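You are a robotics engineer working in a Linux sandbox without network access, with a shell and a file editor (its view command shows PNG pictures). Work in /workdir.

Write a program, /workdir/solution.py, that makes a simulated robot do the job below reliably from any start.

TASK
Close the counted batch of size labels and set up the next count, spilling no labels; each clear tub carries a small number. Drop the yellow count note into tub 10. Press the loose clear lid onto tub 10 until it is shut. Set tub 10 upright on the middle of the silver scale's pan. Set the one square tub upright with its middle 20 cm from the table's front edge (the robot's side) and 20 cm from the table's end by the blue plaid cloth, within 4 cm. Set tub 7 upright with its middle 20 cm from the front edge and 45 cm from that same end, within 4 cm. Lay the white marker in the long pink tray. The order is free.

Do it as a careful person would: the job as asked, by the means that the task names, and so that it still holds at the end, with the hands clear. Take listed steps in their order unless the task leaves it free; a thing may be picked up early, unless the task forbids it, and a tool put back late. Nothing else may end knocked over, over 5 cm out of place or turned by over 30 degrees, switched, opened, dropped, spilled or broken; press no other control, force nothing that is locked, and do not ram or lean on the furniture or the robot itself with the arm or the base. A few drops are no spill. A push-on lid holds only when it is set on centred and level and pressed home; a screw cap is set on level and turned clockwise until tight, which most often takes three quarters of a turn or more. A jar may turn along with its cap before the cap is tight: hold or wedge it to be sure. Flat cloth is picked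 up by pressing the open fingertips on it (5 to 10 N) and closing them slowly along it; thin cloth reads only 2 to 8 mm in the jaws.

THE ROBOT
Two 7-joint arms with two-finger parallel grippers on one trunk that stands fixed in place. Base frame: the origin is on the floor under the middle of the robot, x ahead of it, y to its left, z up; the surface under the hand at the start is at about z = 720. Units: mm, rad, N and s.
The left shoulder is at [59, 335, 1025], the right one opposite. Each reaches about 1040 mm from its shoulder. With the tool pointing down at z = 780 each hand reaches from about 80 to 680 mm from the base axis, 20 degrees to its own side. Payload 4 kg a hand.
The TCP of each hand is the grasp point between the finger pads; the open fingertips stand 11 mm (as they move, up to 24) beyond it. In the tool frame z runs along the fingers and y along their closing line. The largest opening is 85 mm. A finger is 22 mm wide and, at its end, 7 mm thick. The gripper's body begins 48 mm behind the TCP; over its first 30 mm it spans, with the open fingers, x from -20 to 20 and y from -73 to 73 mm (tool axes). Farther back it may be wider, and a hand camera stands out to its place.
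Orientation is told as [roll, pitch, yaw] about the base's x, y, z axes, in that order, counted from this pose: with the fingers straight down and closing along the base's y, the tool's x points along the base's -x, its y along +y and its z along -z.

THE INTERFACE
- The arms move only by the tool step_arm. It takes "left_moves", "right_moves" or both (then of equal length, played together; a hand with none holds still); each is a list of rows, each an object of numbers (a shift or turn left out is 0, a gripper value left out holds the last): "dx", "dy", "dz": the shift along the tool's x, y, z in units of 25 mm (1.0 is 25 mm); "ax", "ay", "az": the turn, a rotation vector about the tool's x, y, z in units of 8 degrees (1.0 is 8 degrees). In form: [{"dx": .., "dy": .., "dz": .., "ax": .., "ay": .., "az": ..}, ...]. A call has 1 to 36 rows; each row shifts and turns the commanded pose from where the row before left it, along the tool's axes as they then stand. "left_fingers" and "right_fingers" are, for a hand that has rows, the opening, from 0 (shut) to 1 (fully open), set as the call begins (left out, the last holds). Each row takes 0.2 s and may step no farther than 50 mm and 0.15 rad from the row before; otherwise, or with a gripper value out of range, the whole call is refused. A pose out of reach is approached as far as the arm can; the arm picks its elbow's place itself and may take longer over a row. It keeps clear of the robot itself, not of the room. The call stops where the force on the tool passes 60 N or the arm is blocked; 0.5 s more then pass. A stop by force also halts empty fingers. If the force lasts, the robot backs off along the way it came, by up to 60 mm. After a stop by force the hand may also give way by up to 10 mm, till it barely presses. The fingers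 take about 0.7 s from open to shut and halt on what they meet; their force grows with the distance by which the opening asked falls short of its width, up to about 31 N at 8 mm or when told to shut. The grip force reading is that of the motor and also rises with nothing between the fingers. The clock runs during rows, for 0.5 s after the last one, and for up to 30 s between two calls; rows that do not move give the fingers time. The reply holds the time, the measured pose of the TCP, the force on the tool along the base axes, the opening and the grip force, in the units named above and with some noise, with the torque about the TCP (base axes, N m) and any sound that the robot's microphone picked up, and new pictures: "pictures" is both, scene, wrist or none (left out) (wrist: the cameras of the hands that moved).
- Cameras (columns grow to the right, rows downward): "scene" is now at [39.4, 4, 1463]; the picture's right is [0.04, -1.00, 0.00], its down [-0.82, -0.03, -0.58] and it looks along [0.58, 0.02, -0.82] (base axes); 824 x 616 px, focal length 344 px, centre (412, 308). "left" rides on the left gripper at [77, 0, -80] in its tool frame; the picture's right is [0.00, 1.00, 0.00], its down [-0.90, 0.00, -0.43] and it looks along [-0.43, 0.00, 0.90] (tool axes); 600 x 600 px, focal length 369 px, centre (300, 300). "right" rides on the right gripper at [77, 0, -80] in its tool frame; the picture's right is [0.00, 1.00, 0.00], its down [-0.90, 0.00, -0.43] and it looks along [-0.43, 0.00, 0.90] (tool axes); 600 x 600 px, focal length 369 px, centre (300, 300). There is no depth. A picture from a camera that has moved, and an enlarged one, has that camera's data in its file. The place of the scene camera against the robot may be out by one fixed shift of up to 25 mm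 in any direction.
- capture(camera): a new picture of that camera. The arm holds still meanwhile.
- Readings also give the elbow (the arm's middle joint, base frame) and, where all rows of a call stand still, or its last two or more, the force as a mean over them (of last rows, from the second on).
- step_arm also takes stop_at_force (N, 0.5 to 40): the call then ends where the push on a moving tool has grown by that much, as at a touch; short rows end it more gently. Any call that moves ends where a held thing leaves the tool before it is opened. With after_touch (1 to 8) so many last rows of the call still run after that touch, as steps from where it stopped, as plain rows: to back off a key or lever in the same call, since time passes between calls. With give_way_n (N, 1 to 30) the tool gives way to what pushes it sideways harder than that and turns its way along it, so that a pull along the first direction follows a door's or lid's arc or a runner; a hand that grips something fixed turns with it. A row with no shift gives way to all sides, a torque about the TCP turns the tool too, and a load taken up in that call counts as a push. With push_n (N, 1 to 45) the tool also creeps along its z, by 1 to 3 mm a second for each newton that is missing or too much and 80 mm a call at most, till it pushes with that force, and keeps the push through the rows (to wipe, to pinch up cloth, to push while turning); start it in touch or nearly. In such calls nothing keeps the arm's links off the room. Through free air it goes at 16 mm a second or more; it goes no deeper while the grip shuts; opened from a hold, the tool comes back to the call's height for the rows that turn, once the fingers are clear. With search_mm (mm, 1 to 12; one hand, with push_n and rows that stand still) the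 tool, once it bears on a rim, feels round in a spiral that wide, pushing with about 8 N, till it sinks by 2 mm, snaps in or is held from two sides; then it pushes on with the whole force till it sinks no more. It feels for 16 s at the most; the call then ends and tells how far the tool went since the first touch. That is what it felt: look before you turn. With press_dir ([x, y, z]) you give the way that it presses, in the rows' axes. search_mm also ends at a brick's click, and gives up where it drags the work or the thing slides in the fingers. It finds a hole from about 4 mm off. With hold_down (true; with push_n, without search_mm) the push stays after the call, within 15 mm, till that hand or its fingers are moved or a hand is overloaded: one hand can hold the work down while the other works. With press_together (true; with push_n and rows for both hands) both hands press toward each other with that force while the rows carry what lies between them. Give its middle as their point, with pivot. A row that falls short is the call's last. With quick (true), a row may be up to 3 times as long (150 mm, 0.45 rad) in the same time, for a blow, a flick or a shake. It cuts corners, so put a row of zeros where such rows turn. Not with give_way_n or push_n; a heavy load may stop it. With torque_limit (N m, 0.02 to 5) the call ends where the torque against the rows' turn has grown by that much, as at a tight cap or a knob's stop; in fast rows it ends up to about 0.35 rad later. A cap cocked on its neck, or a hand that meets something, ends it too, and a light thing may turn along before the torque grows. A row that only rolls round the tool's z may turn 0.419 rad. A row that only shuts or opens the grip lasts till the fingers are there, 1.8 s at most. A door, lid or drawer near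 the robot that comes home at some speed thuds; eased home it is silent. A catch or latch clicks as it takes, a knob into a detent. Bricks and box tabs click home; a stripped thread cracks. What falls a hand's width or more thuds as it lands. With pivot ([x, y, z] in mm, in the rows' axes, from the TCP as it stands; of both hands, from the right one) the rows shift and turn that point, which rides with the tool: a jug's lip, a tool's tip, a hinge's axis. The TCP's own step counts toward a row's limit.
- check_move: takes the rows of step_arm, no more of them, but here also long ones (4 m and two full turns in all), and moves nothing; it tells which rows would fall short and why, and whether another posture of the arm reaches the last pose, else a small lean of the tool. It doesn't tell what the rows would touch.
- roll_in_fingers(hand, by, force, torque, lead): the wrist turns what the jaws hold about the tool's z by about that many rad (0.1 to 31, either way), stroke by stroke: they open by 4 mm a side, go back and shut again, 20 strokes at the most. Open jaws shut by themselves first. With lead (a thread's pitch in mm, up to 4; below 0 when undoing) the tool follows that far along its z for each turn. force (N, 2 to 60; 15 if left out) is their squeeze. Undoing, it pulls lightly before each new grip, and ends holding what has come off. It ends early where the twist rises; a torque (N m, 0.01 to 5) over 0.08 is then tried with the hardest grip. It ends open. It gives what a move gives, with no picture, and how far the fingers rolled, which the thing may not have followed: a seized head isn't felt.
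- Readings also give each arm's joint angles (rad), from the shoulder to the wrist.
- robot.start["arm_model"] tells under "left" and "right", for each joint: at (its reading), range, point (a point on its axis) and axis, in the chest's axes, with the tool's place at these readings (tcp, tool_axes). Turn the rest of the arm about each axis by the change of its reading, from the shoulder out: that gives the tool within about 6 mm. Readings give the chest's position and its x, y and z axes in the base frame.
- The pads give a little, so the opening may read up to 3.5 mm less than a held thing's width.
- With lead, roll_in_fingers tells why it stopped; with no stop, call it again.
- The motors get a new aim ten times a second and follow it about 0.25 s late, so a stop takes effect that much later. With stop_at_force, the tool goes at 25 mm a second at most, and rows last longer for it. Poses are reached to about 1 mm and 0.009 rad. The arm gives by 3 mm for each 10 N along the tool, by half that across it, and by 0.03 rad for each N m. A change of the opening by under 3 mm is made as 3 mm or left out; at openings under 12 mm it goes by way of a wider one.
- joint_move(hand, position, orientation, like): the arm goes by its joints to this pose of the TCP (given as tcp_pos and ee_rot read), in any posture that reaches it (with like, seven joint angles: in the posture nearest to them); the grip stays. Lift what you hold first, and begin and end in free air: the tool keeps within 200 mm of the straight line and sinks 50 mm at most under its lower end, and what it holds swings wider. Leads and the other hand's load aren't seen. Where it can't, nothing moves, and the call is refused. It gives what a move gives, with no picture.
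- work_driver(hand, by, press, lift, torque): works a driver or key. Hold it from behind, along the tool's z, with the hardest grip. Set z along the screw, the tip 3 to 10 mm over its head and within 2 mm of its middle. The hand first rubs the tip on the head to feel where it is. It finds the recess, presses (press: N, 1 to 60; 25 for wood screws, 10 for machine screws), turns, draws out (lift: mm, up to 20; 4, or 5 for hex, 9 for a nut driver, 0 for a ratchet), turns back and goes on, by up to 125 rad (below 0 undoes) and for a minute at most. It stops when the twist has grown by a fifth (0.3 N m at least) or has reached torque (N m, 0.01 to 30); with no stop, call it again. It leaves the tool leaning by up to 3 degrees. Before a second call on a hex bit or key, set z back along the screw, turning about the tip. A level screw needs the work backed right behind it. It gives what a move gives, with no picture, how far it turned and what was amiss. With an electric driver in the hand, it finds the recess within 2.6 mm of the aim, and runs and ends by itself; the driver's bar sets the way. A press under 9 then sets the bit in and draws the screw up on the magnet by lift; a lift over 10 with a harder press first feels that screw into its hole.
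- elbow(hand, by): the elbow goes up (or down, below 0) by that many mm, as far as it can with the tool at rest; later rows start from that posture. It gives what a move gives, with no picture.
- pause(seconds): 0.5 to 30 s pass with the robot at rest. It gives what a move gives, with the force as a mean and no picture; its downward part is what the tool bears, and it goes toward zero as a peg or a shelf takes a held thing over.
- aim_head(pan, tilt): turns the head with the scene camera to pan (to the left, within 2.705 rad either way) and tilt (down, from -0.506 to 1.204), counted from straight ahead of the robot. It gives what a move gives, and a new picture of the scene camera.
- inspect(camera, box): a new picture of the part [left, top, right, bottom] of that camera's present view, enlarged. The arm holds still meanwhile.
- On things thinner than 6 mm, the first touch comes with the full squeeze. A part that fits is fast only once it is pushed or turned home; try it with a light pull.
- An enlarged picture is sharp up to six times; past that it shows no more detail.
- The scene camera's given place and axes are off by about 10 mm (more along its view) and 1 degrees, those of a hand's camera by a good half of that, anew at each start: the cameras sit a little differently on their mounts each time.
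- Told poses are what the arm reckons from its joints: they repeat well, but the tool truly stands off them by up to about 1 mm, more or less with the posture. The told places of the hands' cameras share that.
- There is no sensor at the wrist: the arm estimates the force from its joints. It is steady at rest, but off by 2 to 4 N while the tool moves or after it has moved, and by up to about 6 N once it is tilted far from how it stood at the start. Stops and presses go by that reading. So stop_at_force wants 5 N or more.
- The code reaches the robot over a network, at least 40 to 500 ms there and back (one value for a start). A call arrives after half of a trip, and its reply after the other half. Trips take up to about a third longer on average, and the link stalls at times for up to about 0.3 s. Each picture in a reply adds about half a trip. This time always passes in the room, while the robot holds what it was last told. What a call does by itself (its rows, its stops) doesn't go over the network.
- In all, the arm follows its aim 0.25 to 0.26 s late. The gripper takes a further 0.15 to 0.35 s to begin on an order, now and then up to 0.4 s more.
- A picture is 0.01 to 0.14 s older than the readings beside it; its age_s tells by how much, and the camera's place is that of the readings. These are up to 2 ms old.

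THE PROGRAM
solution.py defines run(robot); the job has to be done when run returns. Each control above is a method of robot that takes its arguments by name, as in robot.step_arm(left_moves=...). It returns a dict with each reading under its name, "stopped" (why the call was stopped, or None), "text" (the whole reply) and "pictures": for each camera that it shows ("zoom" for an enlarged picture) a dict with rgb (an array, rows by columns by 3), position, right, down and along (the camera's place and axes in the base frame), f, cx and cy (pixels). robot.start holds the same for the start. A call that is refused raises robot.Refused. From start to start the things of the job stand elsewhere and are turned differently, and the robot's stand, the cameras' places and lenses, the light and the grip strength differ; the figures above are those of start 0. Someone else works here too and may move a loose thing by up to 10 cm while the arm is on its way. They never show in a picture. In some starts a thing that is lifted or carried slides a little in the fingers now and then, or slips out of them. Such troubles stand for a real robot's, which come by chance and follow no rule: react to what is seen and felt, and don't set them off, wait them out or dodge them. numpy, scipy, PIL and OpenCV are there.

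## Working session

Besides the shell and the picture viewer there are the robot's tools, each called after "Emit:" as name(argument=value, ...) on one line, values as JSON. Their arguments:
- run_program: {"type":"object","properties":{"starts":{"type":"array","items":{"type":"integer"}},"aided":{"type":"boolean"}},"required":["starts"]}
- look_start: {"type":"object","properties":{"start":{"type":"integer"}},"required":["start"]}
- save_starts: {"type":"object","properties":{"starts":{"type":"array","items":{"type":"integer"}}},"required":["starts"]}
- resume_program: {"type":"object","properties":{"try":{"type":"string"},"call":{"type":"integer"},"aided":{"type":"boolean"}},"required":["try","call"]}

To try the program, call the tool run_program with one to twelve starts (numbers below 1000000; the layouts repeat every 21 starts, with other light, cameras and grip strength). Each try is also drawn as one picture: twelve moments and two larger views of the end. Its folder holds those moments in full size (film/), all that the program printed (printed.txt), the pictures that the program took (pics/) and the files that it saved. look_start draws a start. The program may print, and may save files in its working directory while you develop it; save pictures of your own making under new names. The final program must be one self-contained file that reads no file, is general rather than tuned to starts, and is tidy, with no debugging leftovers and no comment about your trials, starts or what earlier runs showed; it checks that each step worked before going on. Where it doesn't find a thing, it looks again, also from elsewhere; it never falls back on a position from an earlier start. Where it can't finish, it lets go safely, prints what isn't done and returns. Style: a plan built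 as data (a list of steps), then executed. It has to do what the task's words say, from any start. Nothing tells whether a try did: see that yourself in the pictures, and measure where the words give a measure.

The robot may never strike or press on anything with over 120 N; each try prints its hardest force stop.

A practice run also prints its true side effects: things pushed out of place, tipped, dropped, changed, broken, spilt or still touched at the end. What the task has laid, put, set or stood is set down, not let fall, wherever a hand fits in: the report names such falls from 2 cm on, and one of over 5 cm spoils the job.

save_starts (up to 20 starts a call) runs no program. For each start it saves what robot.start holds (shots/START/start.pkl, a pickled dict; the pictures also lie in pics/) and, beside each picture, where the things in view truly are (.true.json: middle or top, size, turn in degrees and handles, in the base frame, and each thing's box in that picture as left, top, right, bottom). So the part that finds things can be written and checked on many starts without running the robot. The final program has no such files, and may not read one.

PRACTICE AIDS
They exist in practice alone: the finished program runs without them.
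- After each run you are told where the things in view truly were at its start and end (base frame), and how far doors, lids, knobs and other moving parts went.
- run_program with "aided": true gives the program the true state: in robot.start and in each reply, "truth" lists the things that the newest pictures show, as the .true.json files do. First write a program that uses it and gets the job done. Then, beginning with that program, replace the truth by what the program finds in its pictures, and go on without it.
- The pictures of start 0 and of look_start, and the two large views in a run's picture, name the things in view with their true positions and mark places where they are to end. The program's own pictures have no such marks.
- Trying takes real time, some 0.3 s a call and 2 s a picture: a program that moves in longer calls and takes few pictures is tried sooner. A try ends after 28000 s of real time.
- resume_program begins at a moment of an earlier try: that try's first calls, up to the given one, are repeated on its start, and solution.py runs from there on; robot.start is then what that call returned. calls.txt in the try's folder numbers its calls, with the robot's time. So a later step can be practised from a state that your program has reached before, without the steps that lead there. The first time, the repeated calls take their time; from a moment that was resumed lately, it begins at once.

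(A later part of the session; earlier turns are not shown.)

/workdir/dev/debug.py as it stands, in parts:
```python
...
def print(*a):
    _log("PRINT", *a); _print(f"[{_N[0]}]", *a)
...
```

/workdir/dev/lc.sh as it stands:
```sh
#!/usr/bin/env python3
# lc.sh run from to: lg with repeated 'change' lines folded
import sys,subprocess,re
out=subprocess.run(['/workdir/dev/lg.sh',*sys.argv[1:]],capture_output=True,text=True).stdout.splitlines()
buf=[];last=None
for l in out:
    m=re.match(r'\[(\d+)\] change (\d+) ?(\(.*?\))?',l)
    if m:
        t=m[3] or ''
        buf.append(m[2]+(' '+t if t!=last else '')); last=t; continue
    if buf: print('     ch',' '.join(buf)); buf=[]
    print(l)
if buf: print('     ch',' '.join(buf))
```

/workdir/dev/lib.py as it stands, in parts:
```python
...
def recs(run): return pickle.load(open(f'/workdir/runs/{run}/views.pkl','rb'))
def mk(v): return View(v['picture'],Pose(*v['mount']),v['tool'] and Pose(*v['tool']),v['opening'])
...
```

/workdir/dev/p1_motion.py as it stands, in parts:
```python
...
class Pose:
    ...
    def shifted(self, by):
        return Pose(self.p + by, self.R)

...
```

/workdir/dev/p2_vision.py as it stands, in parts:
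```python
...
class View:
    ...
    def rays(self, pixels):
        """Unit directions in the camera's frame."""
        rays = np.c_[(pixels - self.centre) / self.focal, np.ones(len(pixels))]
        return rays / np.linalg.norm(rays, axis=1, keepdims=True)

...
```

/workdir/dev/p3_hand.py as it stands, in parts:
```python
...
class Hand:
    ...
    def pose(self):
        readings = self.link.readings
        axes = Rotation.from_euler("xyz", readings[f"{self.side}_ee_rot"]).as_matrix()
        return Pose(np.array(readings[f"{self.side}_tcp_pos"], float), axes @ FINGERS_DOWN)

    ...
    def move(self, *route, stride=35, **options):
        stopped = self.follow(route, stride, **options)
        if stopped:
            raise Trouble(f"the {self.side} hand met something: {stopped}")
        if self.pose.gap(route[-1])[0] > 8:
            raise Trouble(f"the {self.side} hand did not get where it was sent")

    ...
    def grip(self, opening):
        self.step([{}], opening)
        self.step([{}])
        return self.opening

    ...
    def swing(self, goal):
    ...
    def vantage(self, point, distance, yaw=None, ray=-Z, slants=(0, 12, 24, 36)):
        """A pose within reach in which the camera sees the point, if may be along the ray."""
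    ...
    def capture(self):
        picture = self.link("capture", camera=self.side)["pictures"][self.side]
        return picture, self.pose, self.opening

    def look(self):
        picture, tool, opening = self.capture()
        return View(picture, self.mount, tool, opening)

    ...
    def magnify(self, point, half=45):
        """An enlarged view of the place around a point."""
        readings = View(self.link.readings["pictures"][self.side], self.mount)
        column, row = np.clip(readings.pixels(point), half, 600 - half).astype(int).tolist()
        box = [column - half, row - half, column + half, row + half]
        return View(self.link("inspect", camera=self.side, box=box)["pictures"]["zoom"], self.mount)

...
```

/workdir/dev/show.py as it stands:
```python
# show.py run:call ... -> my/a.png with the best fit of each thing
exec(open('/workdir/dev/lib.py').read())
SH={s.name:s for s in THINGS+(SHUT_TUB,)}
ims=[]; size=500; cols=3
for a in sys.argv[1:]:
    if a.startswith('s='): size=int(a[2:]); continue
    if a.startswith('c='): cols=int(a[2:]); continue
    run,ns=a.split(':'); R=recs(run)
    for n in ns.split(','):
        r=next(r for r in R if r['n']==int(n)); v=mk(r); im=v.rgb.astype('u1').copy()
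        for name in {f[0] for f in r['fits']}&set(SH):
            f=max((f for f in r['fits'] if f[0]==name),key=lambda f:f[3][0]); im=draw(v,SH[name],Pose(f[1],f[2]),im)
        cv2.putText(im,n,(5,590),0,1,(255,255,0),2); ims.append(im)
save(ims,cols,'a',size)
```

View /workdir/my/a.png

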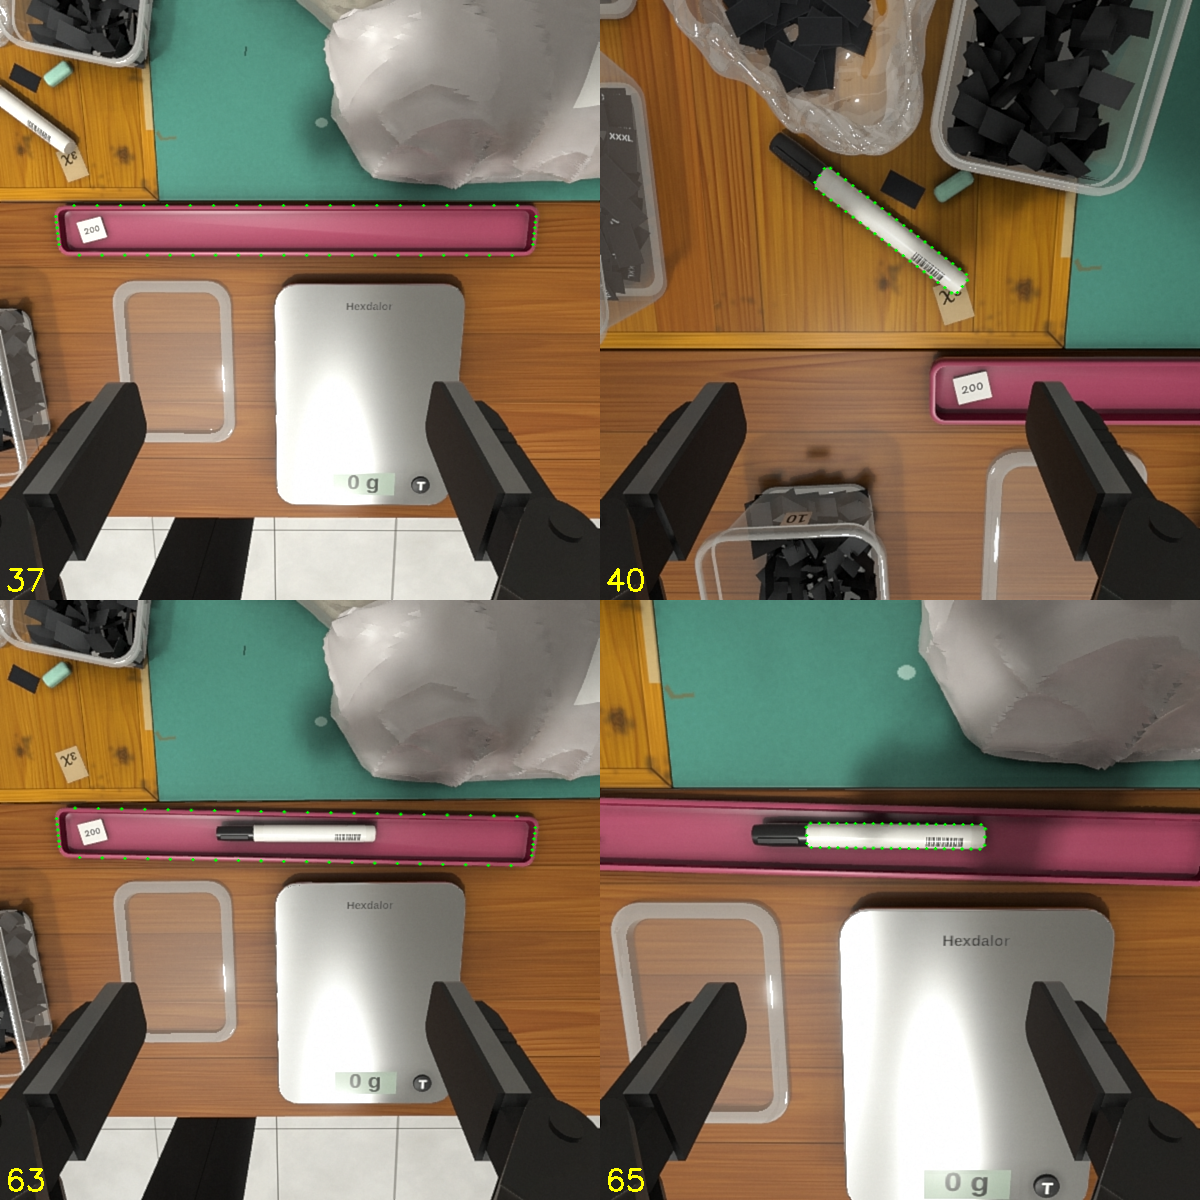

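View /workdir/my/b.png

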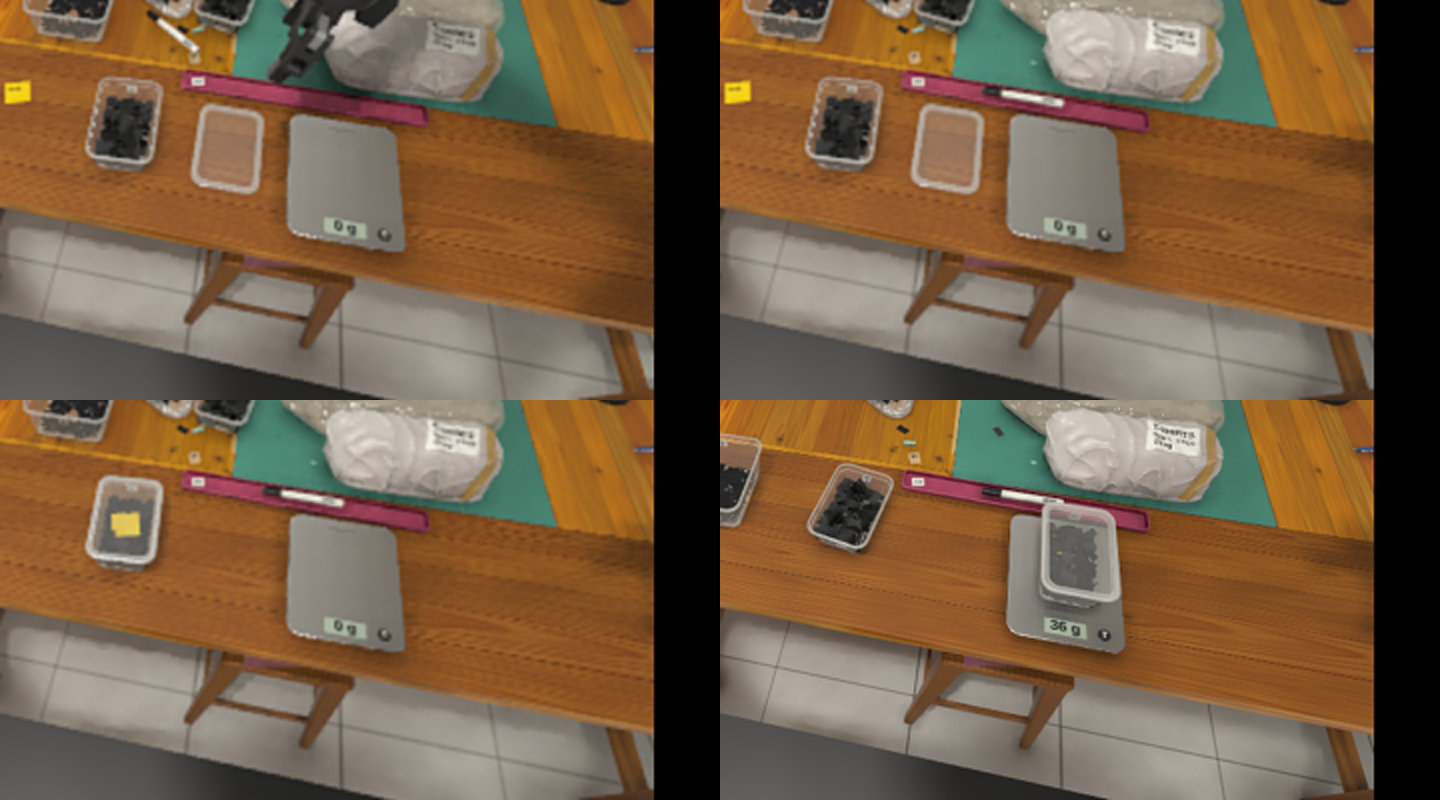

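```bash
cd /workdir; dev/lc.sh 080_start10518 264 290 | cut -c1-130; python3 - <<'EOF'
exec(open('/workdir/dev/lib.py').read())
print([r['n'] for r in recs('080_start10518') if r['n']>240])
EOF
for r in 080_start10517 080_start10520 080_start10509 080_start10503 080_start10506; do echo $r; n=$(grep -m1 "===== set tub 7" runs/$r/log.txt | sed 's/\[\([0-9]*\)\].*/\1/'); dev/lc.sh $r $n $((n+26)) | grep -A3 "f0.0" | cut -c1-100 | sed -n '1p;3,4p'; done
```

```text
[264] fit the square tub [531.5 348.9 791.2] yaw -89.9 s 1.00 v 1.00 
[264] ===== set tub 7 in its place
[265] joint l 0 [777.9 23.2 899.4] [-8 25 116] w 85.1 
[266] l 1 [778.1 23.9 884.5] [-8 25 117] w 85.1 
[267] fit tub 7 [828.8 -34.2 762.4] yaw -11.0 s 0.99 v 1.00 
[268] l 2 [773.5 28.8 898.6] [-8 25 117] w 85.1 
[269] joint l 0 [670.9 21.8 916.9] [-20 -22 19] w 85.1 
[271] number 7
[272] joint l 0 [737.1 7.9 899.6] [-11 12 77] w 85.1 
[273] l 1 f0.33 [737.2 8 900.1] [-11 12 77] w 28.3 
[274] l 1 [737.7 7.2 875.1] [-11 12 77] w 28.3 
[275] fit tub 7 [827.8 -33.8 762.4] yaw -11.2 s 0.93 v 0.91 
[276] l 3 [748.2 -8.7 799.3] [-11 12 77] w 28.3 
[277] l 4 s8 [751.1 -18 765.6] [-11 12 77] w 28.3 F [-0.3, 0.1, -0.3] 
[278] l 1 f0.0 [751.9 -18 767.1] [-12 12 76] w 6.9 
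[279] l 1 [751.9 -18.1 766.7] [-12 12 76] w 6.9 
[280] l 5 [750.6 -19.3 798.2] [-10 12 77] w 6.9 
[281] l 18 [454.7 115.3 799.4] [-11 12 77] w 6.9 
[282] l 14 s5 [454.8 114.4 767.8] [-12 12 76] w 6.9 F [1.4, -1.1, 2.2] 
[283] l 1 f0.33 [454.2 113.7 765.9] [-11 12 77] w 28.1 
[284] l 1 [454.1 113.7 766] [-11 12 77] w 28.1 
[285] l 4 [449.7 121.1 795] [-11 12 77] w 28.1 
[286] l 4 [440.9 136 900.1] [-11 12 77] w 28.1 
[287] joint l 0 [540.4 151.4 900.3] [0 15 80] w 28.1 
[288] l 1 f1.0 [540.2 151.1 900.2] [0 15 80] w 85.1 
[289] l 1 [540.2 151.7 894.6] [0 15 80] w 85.1 
[290] fit tub 7 [527.3 99.1 762.4] yaw -10.7 s 1.00 v 1.00 
[290] ===== lay the marker in the tray
[242, 244, 247, 250, 264, 267, 270, 271, 275, 290, 294, 297, 301, 303, 306, 309]
080_start10517
[266] l 1 f0.0 [704.1 -21.2 767.5] [-12 0 79] w 6.8 
[268] l 5 [703.2 -21 798.9] [-11 0 79] w 6.8 
[269] l 18 [405.7 112.9 801.2] [-11 0 79] w 6.8 
080_start10520
[314] r 1 f0.0 [752.7 -67.4 769] [11 0 -101] w 6.8 
[316] r 5 [752.5 -68.6 801] [11 0 -101] w 6.8 
[317] r 18 [455.8 64.3 803.1] [11 0 -101] w 6.8 
080_start10509
[288] r 1 f0.0 [753.9 -119.8 768.8] [12 0 -102] w 6.7 
[290] r 5 [753.6 -120.6 800] [10 0 -102] w 6.7 
[291] r 18 [454.1 10.6 802.1] [11 0 -101] w 6.7 
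080_start10503
[306] l 1 f0.0 [704.1 -18.8 768.8] [-12 0 79] w 6.7 
[308] l 5 [703.4 -18.7 800] [-10 0 80] w 7.0 
[309] l 19 [404.1 117.6 801.3] [-11 0 79] w 7.0 
080_start10506
[298] r 1 f0.0 [753.1 -69.1 767.7] [12 0 -101] w 6.7 
[300] r 5 [752.3 -69.3 800.5] [10 0 -101] w 6.7 
[301] r 19 [455.2 64 799.4] [11 0 -101] w 6.7 
```

```bash
cd /workdir; cat > solution.py <<'EOF'
def show(o):
    for t in o['truth']:
        if 'number 7' in t['name'] or 'eraser' in t['name']: print({k:v for k,v in t.items() if k!='box'})
def run(robot):
    show(robot.capture(camera='left')); show(robot.capture(camera='scene'))
    robot.inspect(camera='scene',box=[250,150,450,300])
    robot.step_arm(left_moves=[{}]*3)
    robot.aim_head(pan=2.6,tilt=-0.5)
EOF
```

```text
(no output)
```

Emit:
resume_program(try="080_start10518", call=281, aided=true)

```text
start 10518: the program ran to its end; ended at 543 s after 5 calls; force stops 0; side effects: eraser tipped; eraser was pushed out of place; tub xxl is still touched; picture: runs/081_start10518/film.png
truly, at the start (base frame, mm): count note middle [540.0, 310.0, 721.0], its own corners [[511.0, 323.0, 722.0], [526.0, 282.0, 722.0], [569.0, 297.0, 720.0], [554.0, 338.0, 720.0]], 100% lying open; number 10 tub middle [487.0, 102.0, 749.0], turned -87.0 degrees; kitchen scale pan top [488.0, -250.0, 738.0], turned -90.0 degrees; marker pen middle [734.0, 58.0, 727.0], turned -37.0 degrees; pen tray top [625.0, -185.0, 724.0], turned -90.0 degrees; number 7 tub middle [828.0, -34.0, 742.0], turned -101.0 degrees; square number 8 tub middle [750.0, 256.0, 756.0], turned -90.0 degrees; kitchen scale middle [470.0, -250.0, 729.0], turned -90.0 degrees; long pink tray middle [625.0, -185.0, 725.0], turned -90.0 degrees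; tub lid middle [500.0, -70.0, 723.0], turned -90.0 degrees; kitchen scale tare button middle [384.0, -305.0, 739.0], slid to -0.0 (shut 0.0, open 2.0); filled mailing bag middle [720.0, -363.0, 765.0]; count slip middle [626.0, -3.0, 724.0], its own corners [[615.0, 5.0, 725.0], [620.0, -16.0, 725.0], [638.0, -12.0, 725.0], [633.0, 10.0, 725.0]], 100% lying open; xxxl size label middle [698.0, 293.0, 727.0], its own corners [[703.0, 306.0, 725.0], [689.0, 304.0, 725.0], [692.0, 280.0, 727.0], [706.0, 282.0, 728.0]], 100% lying open; xxxl size label middle [700.0, 264.0, 729.0], its own corners [[709.0, 274.0, 730.0], [695.0, 277.0, 729.0], [691.0, 253.0, 728.0], [704.0, 251.0, 730.0]], 100% lying open; xxxl size label middle [692.0, 232.0, 728.0], its own corners [[699.0, 244.0, 730.0], [686.0, 243.0, 725.0], [685.0, 220.0, 726.0], [698.0, 220.0, 733.0]], 100% lying open
truly, at the end (base frame, mm): number 7 tub middle [528.0, 99.0, 772.0], turned -101.0 degrees; square number 8 tub middle [531.0, 349.0, 756.0], turned -90.0 degrees; xxxl size label middle [501.0, 298.0, 730.0], its own corners [[511.0, 307.0, 730.0], [514.0, 294.0, 729.0], [490.0, 290.0, 728.0], [488.0, 303.0, 731.0]], 100% lying open; xxxl size label middle [502.0, 304.0, 729.0], its own corners [[515.0, 298.0, 727.0], [513.0, 312.0, 730.0], [490.0, 309.0, 731.0], [491.0, 295.0, 728.0]], 100% lying open; xxl size label middle [509.0, 301.0, 727.0], its own corners [[497.0, 295.0, 727.0], [508.0, 288.0, 725.0], [522.0, 308.0, 728.0], [510.0, 315.0, 729.0]], 100% lying open; xxxl size label middle [522.0, 298.0, 729.0], its own corners [[526.0, 311.0, 732.0], [536.0, 300.0, 732.0], [518.0, 285.0, 726.0], [508.0, 296.0, 728.0]], 100% lying open; xxxl size label middle [488.0, 308.0, 727.0], its own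 corners [[497.0, 318.0, 728.0], [483.0, 321.0, 726.0], [478.0, 297.0, 726.0], [492.0, 294.0, 727.0]], 100% lying open; xxxl size label middle [531.0, 300.0, 729.0], its own corners [[525.0, 312.0, 731.0], [517.0, 301.0, 728.0], [537.0, 287.0, 728.0], [545.0, 298.0, 730.0]], 100% lying open; xxxl size label middle [541.0, 296.0, 731.0], its own corners [[547.0, 308.0, 735.0], [555.0, 297.0, 731.0], [534.0, 285.0, 728.0], [527.0, 296.0, 731.0]], 100% lying open; xxxl size label middle [490.0, 314.0, 728.0], its own corners [[484.0, 326.0, 727.0], [477.0, 314.0, 726.0], [497.0, 301.0, 728.0], [504.0, 313.0, 729.0]], 100% lying open; xxxl size label middle [524.0, 303.0, 725.0], its own corners [[520.0, 316.0, 725.0], [533.0, 314.0, 725.0], [529.0, 290.0, 725.0], [515.0, 293.0, 725.0]], 100% lying open; xxl size label middle [529.0, 303.0, 728.0], its own corners [[538.0, 314.0, 730.0], [524.0, 316.0, 730.0], [520.0, 293.0, 726.0], [534.0, 290.0, 727.0]], 100% lying open; xxxl size label middle [480.0, 317.0, 729.0], its own corners [[475.0, 330.0, 727.0], [488.0, 328.0, 731.0], [485.0, 304.0, 731.0], [471.0, 306.0, 728.0]], 100% lying open; xxxl size label middle [558.0, 292.0, 729.0], its own corners [[546.0, 299.0, 731.0], [545.0, 286.0, 727.0], [569.0, 285.0, 727.0], [570.0, 299.0, 730.0]], 100% lying open; xxxl size label middle [481.0, 319.0, 728.0], its own corners [[491.0, 309.0, 730.0], [494.0, 323.0, 730.0], [471.0, 328.0, 725.0], [468.0, 315.0, 725.0]], 100% lying open; xxxl size label middle [511.0, 313.0, 727.0], its own corners [[523.0, 320.0, 726.0], [511.0, 327.0, 728.0], [499.0, 306.0, 727.0], [511.0, 299.0, 725.0]], 100% lying open
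truly, parts that move: kitchen scale tare button slides from 0 (shut) to 2 (open) mm: -0 at the start, -0 to -0 on the way, -0 at the end
{'name': 'number 7 tub', 'centre': [528.0, 99.0, 772.0], 'size': [105.0, 158.0, 44.0], 'yaw': -101.0, 'tilt': 3, 'foot_top_z': [746.0, 798.0]}
{'name': 'number 7 tub', 'centre': [528.0, 99.0, 772.0], 'size': [105.0, 158.0, 44.0], 'yaw': -101.0, 'tilt': 3, 'foot_top_z': [746.0, 798.0]}
```

```bash
cd /workdir; python3 dev/show.py 080_start10518:267,270,275,297 s=600 c=2
```

```text
(no output)
```

View /workdir/my/a.png

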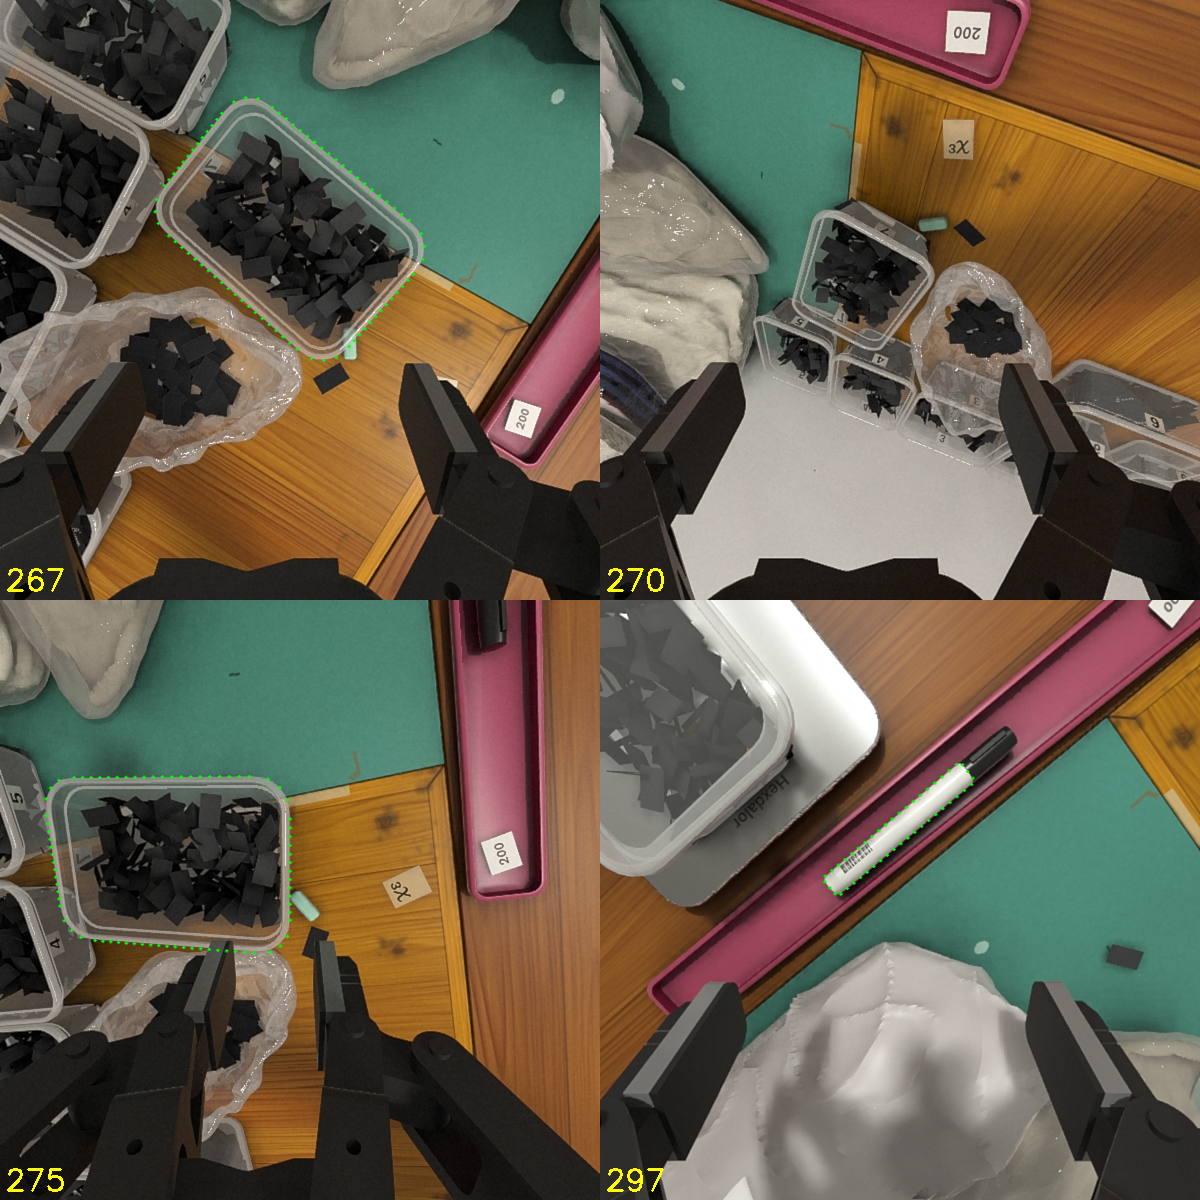

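```bash
cd /workdir; python3 - <<'EOF'
exec(open('/workdir/dev/lib.py').read())
R={r['n']:r for r in recs('080_start10518')}
def at(n,px,z=720):
    v=mk(R[n]); d=v.rays(np.array([px],float))[0]@v.camera.R.T; return v.camera.p+d*(z-v.camera.p[2])/d[2]
print('label on mat',at(297,(525,356)),'thin mark',at(275,(235,74)),at(37,(245,50)))
print('eraser',at(275,(304,306),725),at(40,(353,186),725),at(270,(333,224),725))
for z in (720,725,730,735): print(z,at(275,(304,306),z),at(40,(353,186),z),at(270,(333,224),z))
print('black label',at(40,(303,189)))
EOF
cat > /tmp/x3.py <<'EOF'
def exp(w):
    h=w.working=w.hands[0]; o=w.hands[1]
    pt=np.array([745,-5,730.])
    o.swing(o.vantage(pt,330,ray=np.array([0.55,0.55,-0.63]),slants=(0,12)))
    def shot(tag):
        o.look(); o.magnify(pt,90); t=_T.get('number 7 tub'); print(tag,h.pose.p,t and (t['centre'],t.get('tilt'),t.get('foot_top_z')))
    shot('before')
    R=h.pose.R
    h.move(Pose(np.array([748.2,-8.7,799.3]),R)); h.move(Pose(np.array([751.1,-18,765.6]),R),stride=10,stop_at_force=8); shot('down')
    h.grip(0); shot('gripped')
    h.move(h.pose.shifted(31.5*Z),stride=8); shot('lifted')
    d=np.array([454.7-750.6,115.3+19.3,0])/18
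    for k in range(4):
        h.move(h.pose.shifted(2*d),stride=20); shot(k)
    w.link('aim_head',pan=2.6,tilt=-0.5)
EOF
dev/xr.sh /tmp/x3.py 080_start10518
```

```text
label on mat [ 782.02 -138.09  720.  ] thin mark [ 771.07 -143.01  720.  ] [ 772.01 -144.36  720.  ]
eraser [753.66  12.12 725.  ] [752.42  11.87 725.  ] [752.62  11.73 725.  ]
720 [754.73  13.26 720.  ] [753.   11.2 720. ] [756.67  11.47 720.  ]
725 [753.66  12.12 725.  ] [752.42  11.87 725.  ] [752.62  11.73 725.  ]
730 [752.58  10.98 730.  ] [751.85  12.54 730.  ] [748.57  12.   730.  ]
735 [751.5    9.85 735.  ] [751.27  13.21 735.  ] [744.53  12.27 735.  ]
black label [751.39  41.28 720.  ]
```

Emit:
resume_program(try="080_start10518", call=275, aided=true)

```text
start 10518: the program ran to its end; ended at 547 s after 27 calls; force stops 0; side effects: tub xxl is still touched; picture: runs/082_start10518/film.png
truly, at the start (base frame, mm): count note middle [540.0, 310.0, 721.0], its own corners [[511.0, 323.0, 722.0], [526.0, 282.0, 722.0], [569.0, 297.0, 720.0], [554.0, 338.0, 720.0]], 100% lying open; number 10 tub middle [487.0, 102.0, 749.0], turned -87.0 degrees; kitchen scale pan top [488.0, -250.0, 738.0], turned -90.0 degrees; marker pen middle [734.0, 58.0, 727.0], turned -37.0 degrees; pen tray top [625.0, -185.0, 724.0], turned -90.0 degrees; number 7 tub middle [828.0, -34.0, 742.0], turned -101.0 degrees; square number 8 tub middle [750.0, 256.0, 756.0], turned -90.0 degrees; kitchen scale middle [470.0, -250.0, 729.0], turned -90.0 degrees; long pink tray middle [625.0, -185.0, 725.0], turned -90.0 degrees; tub lid middle [500.0, -70.0, 723.0], turned -90.0 degrees; kitchen scale tare button middle [384.0, -305.0, 739.0], slid to -0.0 (shut 0.0, open 2.0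); filled mailing bag middle [720.0, -363.0, 765.0]; count slip middle [626.0, -3.0, 724.0], its own corners [[615.0, 5.0, 725.0], [620.0, -16.0, 725.0], [638.0, -12.0, 725.0], [633.0, 10.0, 725.0]], 100% lying open; xxxl size label middle [698.0, 293.0, 727.0], its own corners [[703.0, 306.0, 725.0], [689.0, 304.0, 725.0], [692.0, 280.0, 727.0], [706.0, 282.0, 728.0]], 100% lying open; xxxl size label middle [700.0, 264.0, 729.0], its own corners [[709.0, 274.0, 730.0], [695.0, 277.0, 729.0], [691.0, 253.0, 728.0], [704.0, 251.0, 730.0]], 100% lying open; xxxl size label middle [692.0, 232.0, 728.0], its own corners [[699.0, 244.0, 730.0], [686.0, 243.0, 725.0], [685.0, 220.0, 726.0], [698.0, 220.0, 733.0]], 100% lying open
truly, at the end (base frame, mm): marker pen middle [623.0, -189.0, 731.0], turned -1.0 degrees; number 7 tub middle [694.0, 26.0, 770.0], turned -101.0 degrees; count slip middle [625.0, -3.0, 724.0], its own corners [[614.0, 5.0, 725.0], [619.0, -16.0, 725.0], [636.0, -12.0, 725.0], [632.0, 9.0, 725.0]], 100% lying open; tape tag middle [683.0, 10.0, 721.0], turned -72.0 degrees; marker cap middle [623.0, -132.0, 732.0], turned -1.0 degrees; eraser middle [750.0, 14.0, 723.0], turned -61.0 degrees; long pink tray middle [619.0, -185.0, 725.0], turned -92.0 degrees; stray blank label middle [752.0, 42.0, 721.0], its own corners [[740.0, 35.0, 721.0], [752.0, 28.0, 721.0], [764.0, 49.0, 721.0], [751.0, 56.0, 721.0]], 100% lying open; blank label middle [818.0, 96.0, 722.0], its own corners [[828.0, 86.0, 722.0], [832.0, 100.0, 722.0], [808.0, 106.0, 722.0], [805.0, 92.0, 722.0]], 100% lying open; blank label middle [817.0, 102.0, 723.0], its own corners [[806.0, 109.0, 723.0], [805.0, 95.0, 724.0], [829.0, 94.0, 723.0], [830.0, 108.0, 723.0]], 100%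 lying open; blank label middle [820.0, 113.0, 725.0], its own corners [[833.0, 118.0, 726.0], [822.0, 126.0, 723.0], [807.0, 108.0, 725.0], [818.0, 99.0, 727.0]], 100% lying open; blank label middle [820.0, 116.0, 723.0], its own corners [[807.0, 119.0, 723.0], [811.0, 106.0, 724.0], [834.0, 112.0, 724.0], [830.0, 126.0, 723.0]], 100% lying open; filled mailing bag middle [720.0, -363.0, 765.0]; blank label middle [831.0, 79.0, 721.0], its own corners [[819.0, 72.0, 721.0], [831.0, 65.0, 721.0], [843.0, 86.0, 721.0], [831.0, 93.0, 721.0]], 100% lying open; blank label middle [832.0, 90.0, 724.0], its own corners [[825.0, 78.0, 725.0], [839.0, 78.0, 724.0], [839.0, 102.0, 724.0], [825.0, 102.0, 724.0]], 100% lying open; blank label middle [833.0, 94.0, 726.0], its own corners [[842.0, 104.0, 726.0], [828.0, 107.0, 726.0], [824.0, 83.0, 727.0], [838.0, 81.0, 727.0]], 100% lying open
truly, parts that move: kitchen scale tare button slides from 0 (shut) to 2 (open) mm: -0 at the start, -0 to -0 on the way, -0 at the end
[3] before [737.7   7.6 872.8] ([828.0, -34.0, 742.0], 0, [720.0, 764.0])
[7] down [750.6 -18.5 765.9] ([828.0, -34.0, 742.0], 0, [720.0, 764.0])
[11] gripped [751.7 -18.3 767.2] ([827.0, -34.0, 743.0], 1, [720.0, 766.0])
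[14] lifted [751.  -18.4 797.1] ([825.0, -34.0, 770.0], 3, [744.0, 795.0])
[17] 0 [718.8  -4.1 797.6] ([793.0, -19.0, 770.0], 3, [744.0, 796.0])
[20] 1 [686.2  11.5 797. ] ([760.0, -4.0, 769.0], 3, [743.0, 795.0])
[23] 2 [653.9  26.2 798.2] ([727.0, 11.0, 770.0], 3, [744.0, 796.0])
[26] 3 [619.8  40.7 798. ] ([694.0, 26.0, 770.0], 3, [744.0, 796.0])
calls 27 cpu 1
```

```bash
cd /workdir; ls runs/082_start10518/pics | grep -v json | head -30; python3 - <<'EOF'
import cv2,numpy as np,glob
F=sorted(glob.glob('/workdir/runs/082_start10518/pics/*zoom*.png'))
ims=[cv2.resize(cv2.imread(f),(400,400),interpolation=cv2.INTER_AREA) for f in F][:8]
cv2.imwrite('/workdir/my/a.png',np.vstack([np.hstack(ims[:4]),np.hstack(ims[4:8])]))
EOF
```

```text
316_left.png
318_right.png
319_zoom.png
322_right.png
323_zoom.png
326_right.png
327_zoom.png
329_right.png
330_zoom.png
332_right.png
333_zoom.png
336_right.png
337_zoom.png
339_right.png
340_zoom.png
342_right.png
343_zoom.png
344_scene.png
```

View /workdir/my/a.png

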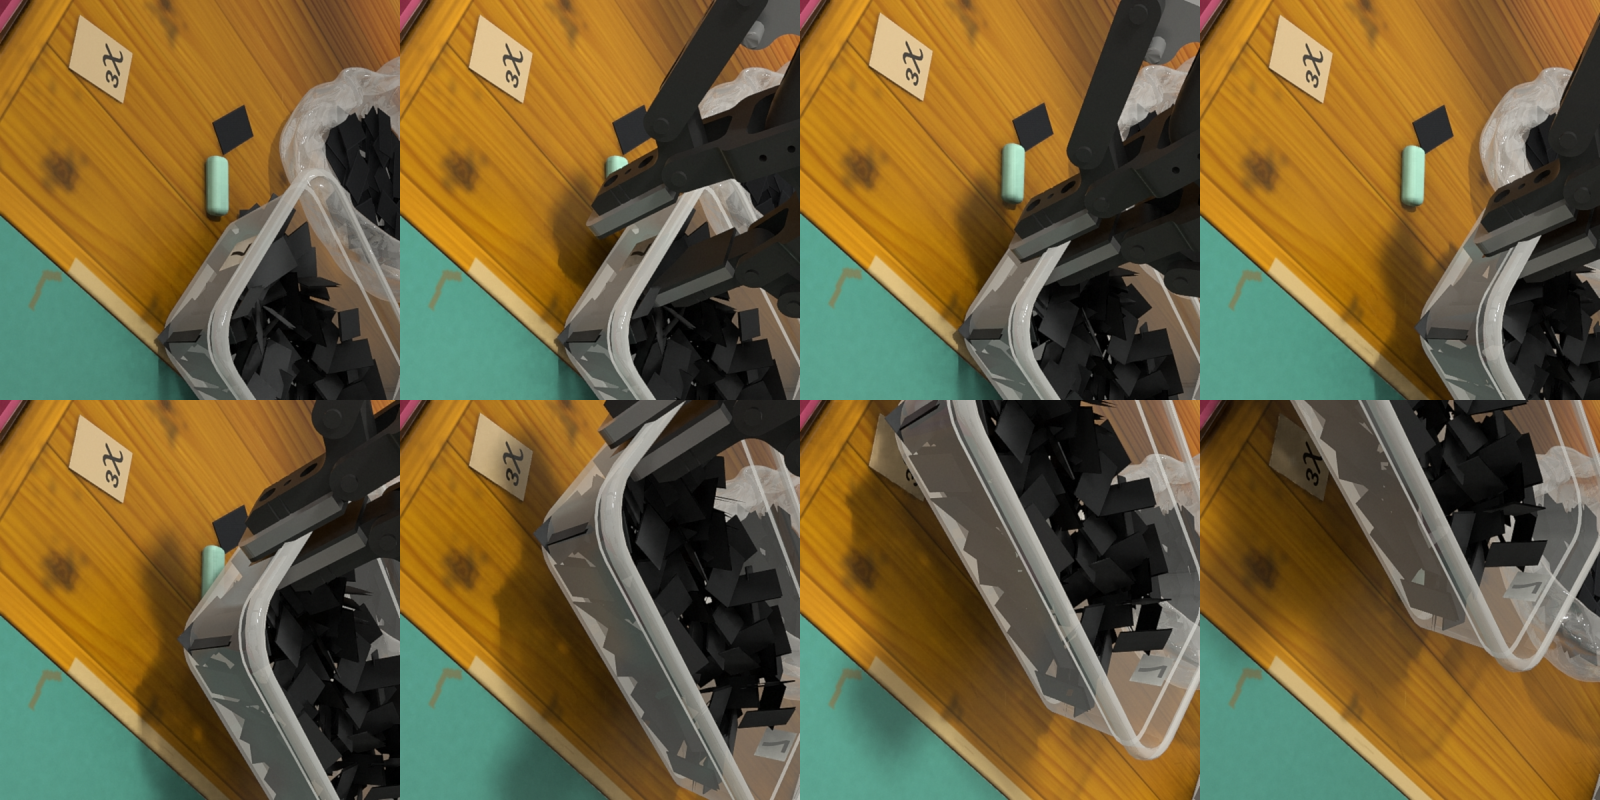

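```bash
cd /workdir; cat > /tmp/x3.py <<'EOF'
def exp(w):
    h=w.working=w.hands[0]; o=w.hands[1]
    pt=np.array([760,-20,730.])
    o.swing(o.vantage(pt,330,ray=np.array([0.55,0.55,-0.63]),slants=(0,12)))
    r=w.link('capture',camera='right'); o.magnify(pt,110)
    r2=w.link('capture',camera='left')
    seen=set()
    for t in r['truth']+r2['truth']:
        c=t.get('centre') or [0,0,0]
        if tuple(c) in seen: continue
        seen.add(tuple(c))
        if 700<c[0]<830 and -170<c[1]<35: print(t['name'],c,t.get('tilt'),max([k[2] for k in t.get('own_corners',[[0,0,0]])]), min([k[0] for k in t.get('own_corners',[[0,0,0]])]))
    print(h.pose.p,h.opening)
    o.swing(o.rest)
    w.link('aim_head',pan=2.6,tilt=-0.5)
EOF
dev/xr.sh /tmp/x3.py 080_start10518
```

```text
(no output)
```

Emit:
resume_program(try="080_start10518", call=279, aided=true)

```text
start 10518: the program ran to its end; ended at 543 s after 6 calls; force stops 0; side effects: eraser tipped; eraser was pushed out of place; tub xxl is still touched; picture: runs/083_start10518/film.png
truly, at the start (base frame, mm): count note middle [540.0, 310.0, 721.0], its own corners [[511.0, 323.0, 722.0], [526.0, 282.0, 722.0], [569.0, 297.0, 720.0], [554.0, 338.0, 720.0]], 100% lying open; number 10 tub middle [487.0, 102.0, 749.0], turned -87.0 degrees; kitchen scale pan top [488.0, -250.0, 738.0], turned -90.0 degrees; marker pen middle [734.0, 58.0, 727.0], turned -37.0 degrees; pen tray top [625.0, -185.0, 724.0], turned -90.0 degrees; number 7 tub middle [828.0, -34.0, 742.0], turned -101.0 degrees; square number 8 tub middle [750.0, 256.0, 756.0], turned -90.0 degrees; kitchen scale middle [470.0, -250.0, 729.0], turned -90.0 degrees; long pink tray middle [625.0, -185.0, 725.0], turned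 -90.0 degrees; tub lid middle [500.0, -70.0, 723.0], turned -90.0 degrees; kitchen scale tare button middle [384.0, -305.0, 739.0], slid to -0.0 (shut 0.0, open 2.0); filled mailing bag middle [720.0, -363.0, 765.0]; count slip middle [626.0, -3.0, 724.0], its own corners [[615.0, 5.0, 725.0], [620.0, -16.0, 725.0], [638.0, -12.0, 725.0], [633.0, 10.0, 725.0]], 100% lying open; xxxl size label middle [698.0, 293.0, 727.0], its own corners [[703.0, 306.0, 725.0], [689.0, 304.0, 725.0], [692.0, 280.0, 727.0], [706.0, 282.0, 728.0]], 100% lying open; xxxl size label middle [700.0, 264.0, 729.0], its own corners [[709.0, 274.0, 730.0], [695.0, 277.0, 729.0], [691.0, 253.0, 728.0], [704.0, 251.0, 730.0]], 100% lying open; xxxl size label middle [692.0, 232.0, 728.0], its own corners [[699.0, 244.0, 730.0], [686.0, 243.0, 725.0], [685.0, 220.0, 726.0], [698.0, 220.0, 733.0]], 100% lying open
truly, at the end (base frame, mm): number 7 tub middle [826.0, -35.0, 743.0], turned -101.0 degrees; eraser middle [714.0, 24.0, 725.0], turned -82.0 degrees; stray blank label middle [752.0, 42.0, 721.0], its own corners [[740.0, 35.0, 721.0], [752.0, 28.0, 721.0], [764.0, 49.0, 721.0], [751.0, 56.0, 721.0]], 100% lying open; tape tag middle [683.0, 10.0, 721.0], turned -72.0 degrees; clear plastic bag middle [854.0, 98.0, 752.0]; blank label middle [885.0, 107.0, 725.0], its own corners [[895.0, 116.0, 726.0], [882.0, 120.0, 725.0], [874.0, 97.0, 725.0], [888.0, 93.0, 726.0]], 100% lying open; long pink tray middle [619.0, -185.0, 725.0], turned -92.0 degrees; number 4 tub middle [1001.0, 7.0, 749.0], turned -90.0 degrees; number 3 tub middle [1005.0, 124.0, 749.0], turned -90.0 degrees; sack of cloth offcuts middle [821.0, -324.0, 770.0], turned -90.0 degrees; filled mailing bag middle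 [720.0, -363.0, 765.0]
truly, parts that move: kitchen scale tare button slides from 0 (shut) to 2 (open) mm: -0 at the start, -0 to -0 on the way, -0 at the end
[4] number 7 tub [826.0, -35.0, 743.0] 1 0 0
[4] eraser [714.0, 24.0, 725.0] 90 0 0
[4] [751.9 -18.2 766.6] 6.9
calls 6 cpu 1
```

```bash
cd /workdir; ls runs/083_start10518/pics | grep -v json; python3 - <<'EOF'
import cv2,numpy as np,glob
F=sorted(glob.glob('/workdir/runs/083_start10518/pics/*.png'))
F=[f for f in F if 'scene' not in f][-2:]
ims=[cv2.resize(cv2.imread(f),(700,700),interpolation=cv2.INTER_AREA) for f in F]
cv2.imwrite('/workdir/my/a.png',np.hstack(ims))
EOF
```

```text
323_right.png
324_zoom.png
325_left.png
327_scene.png
```

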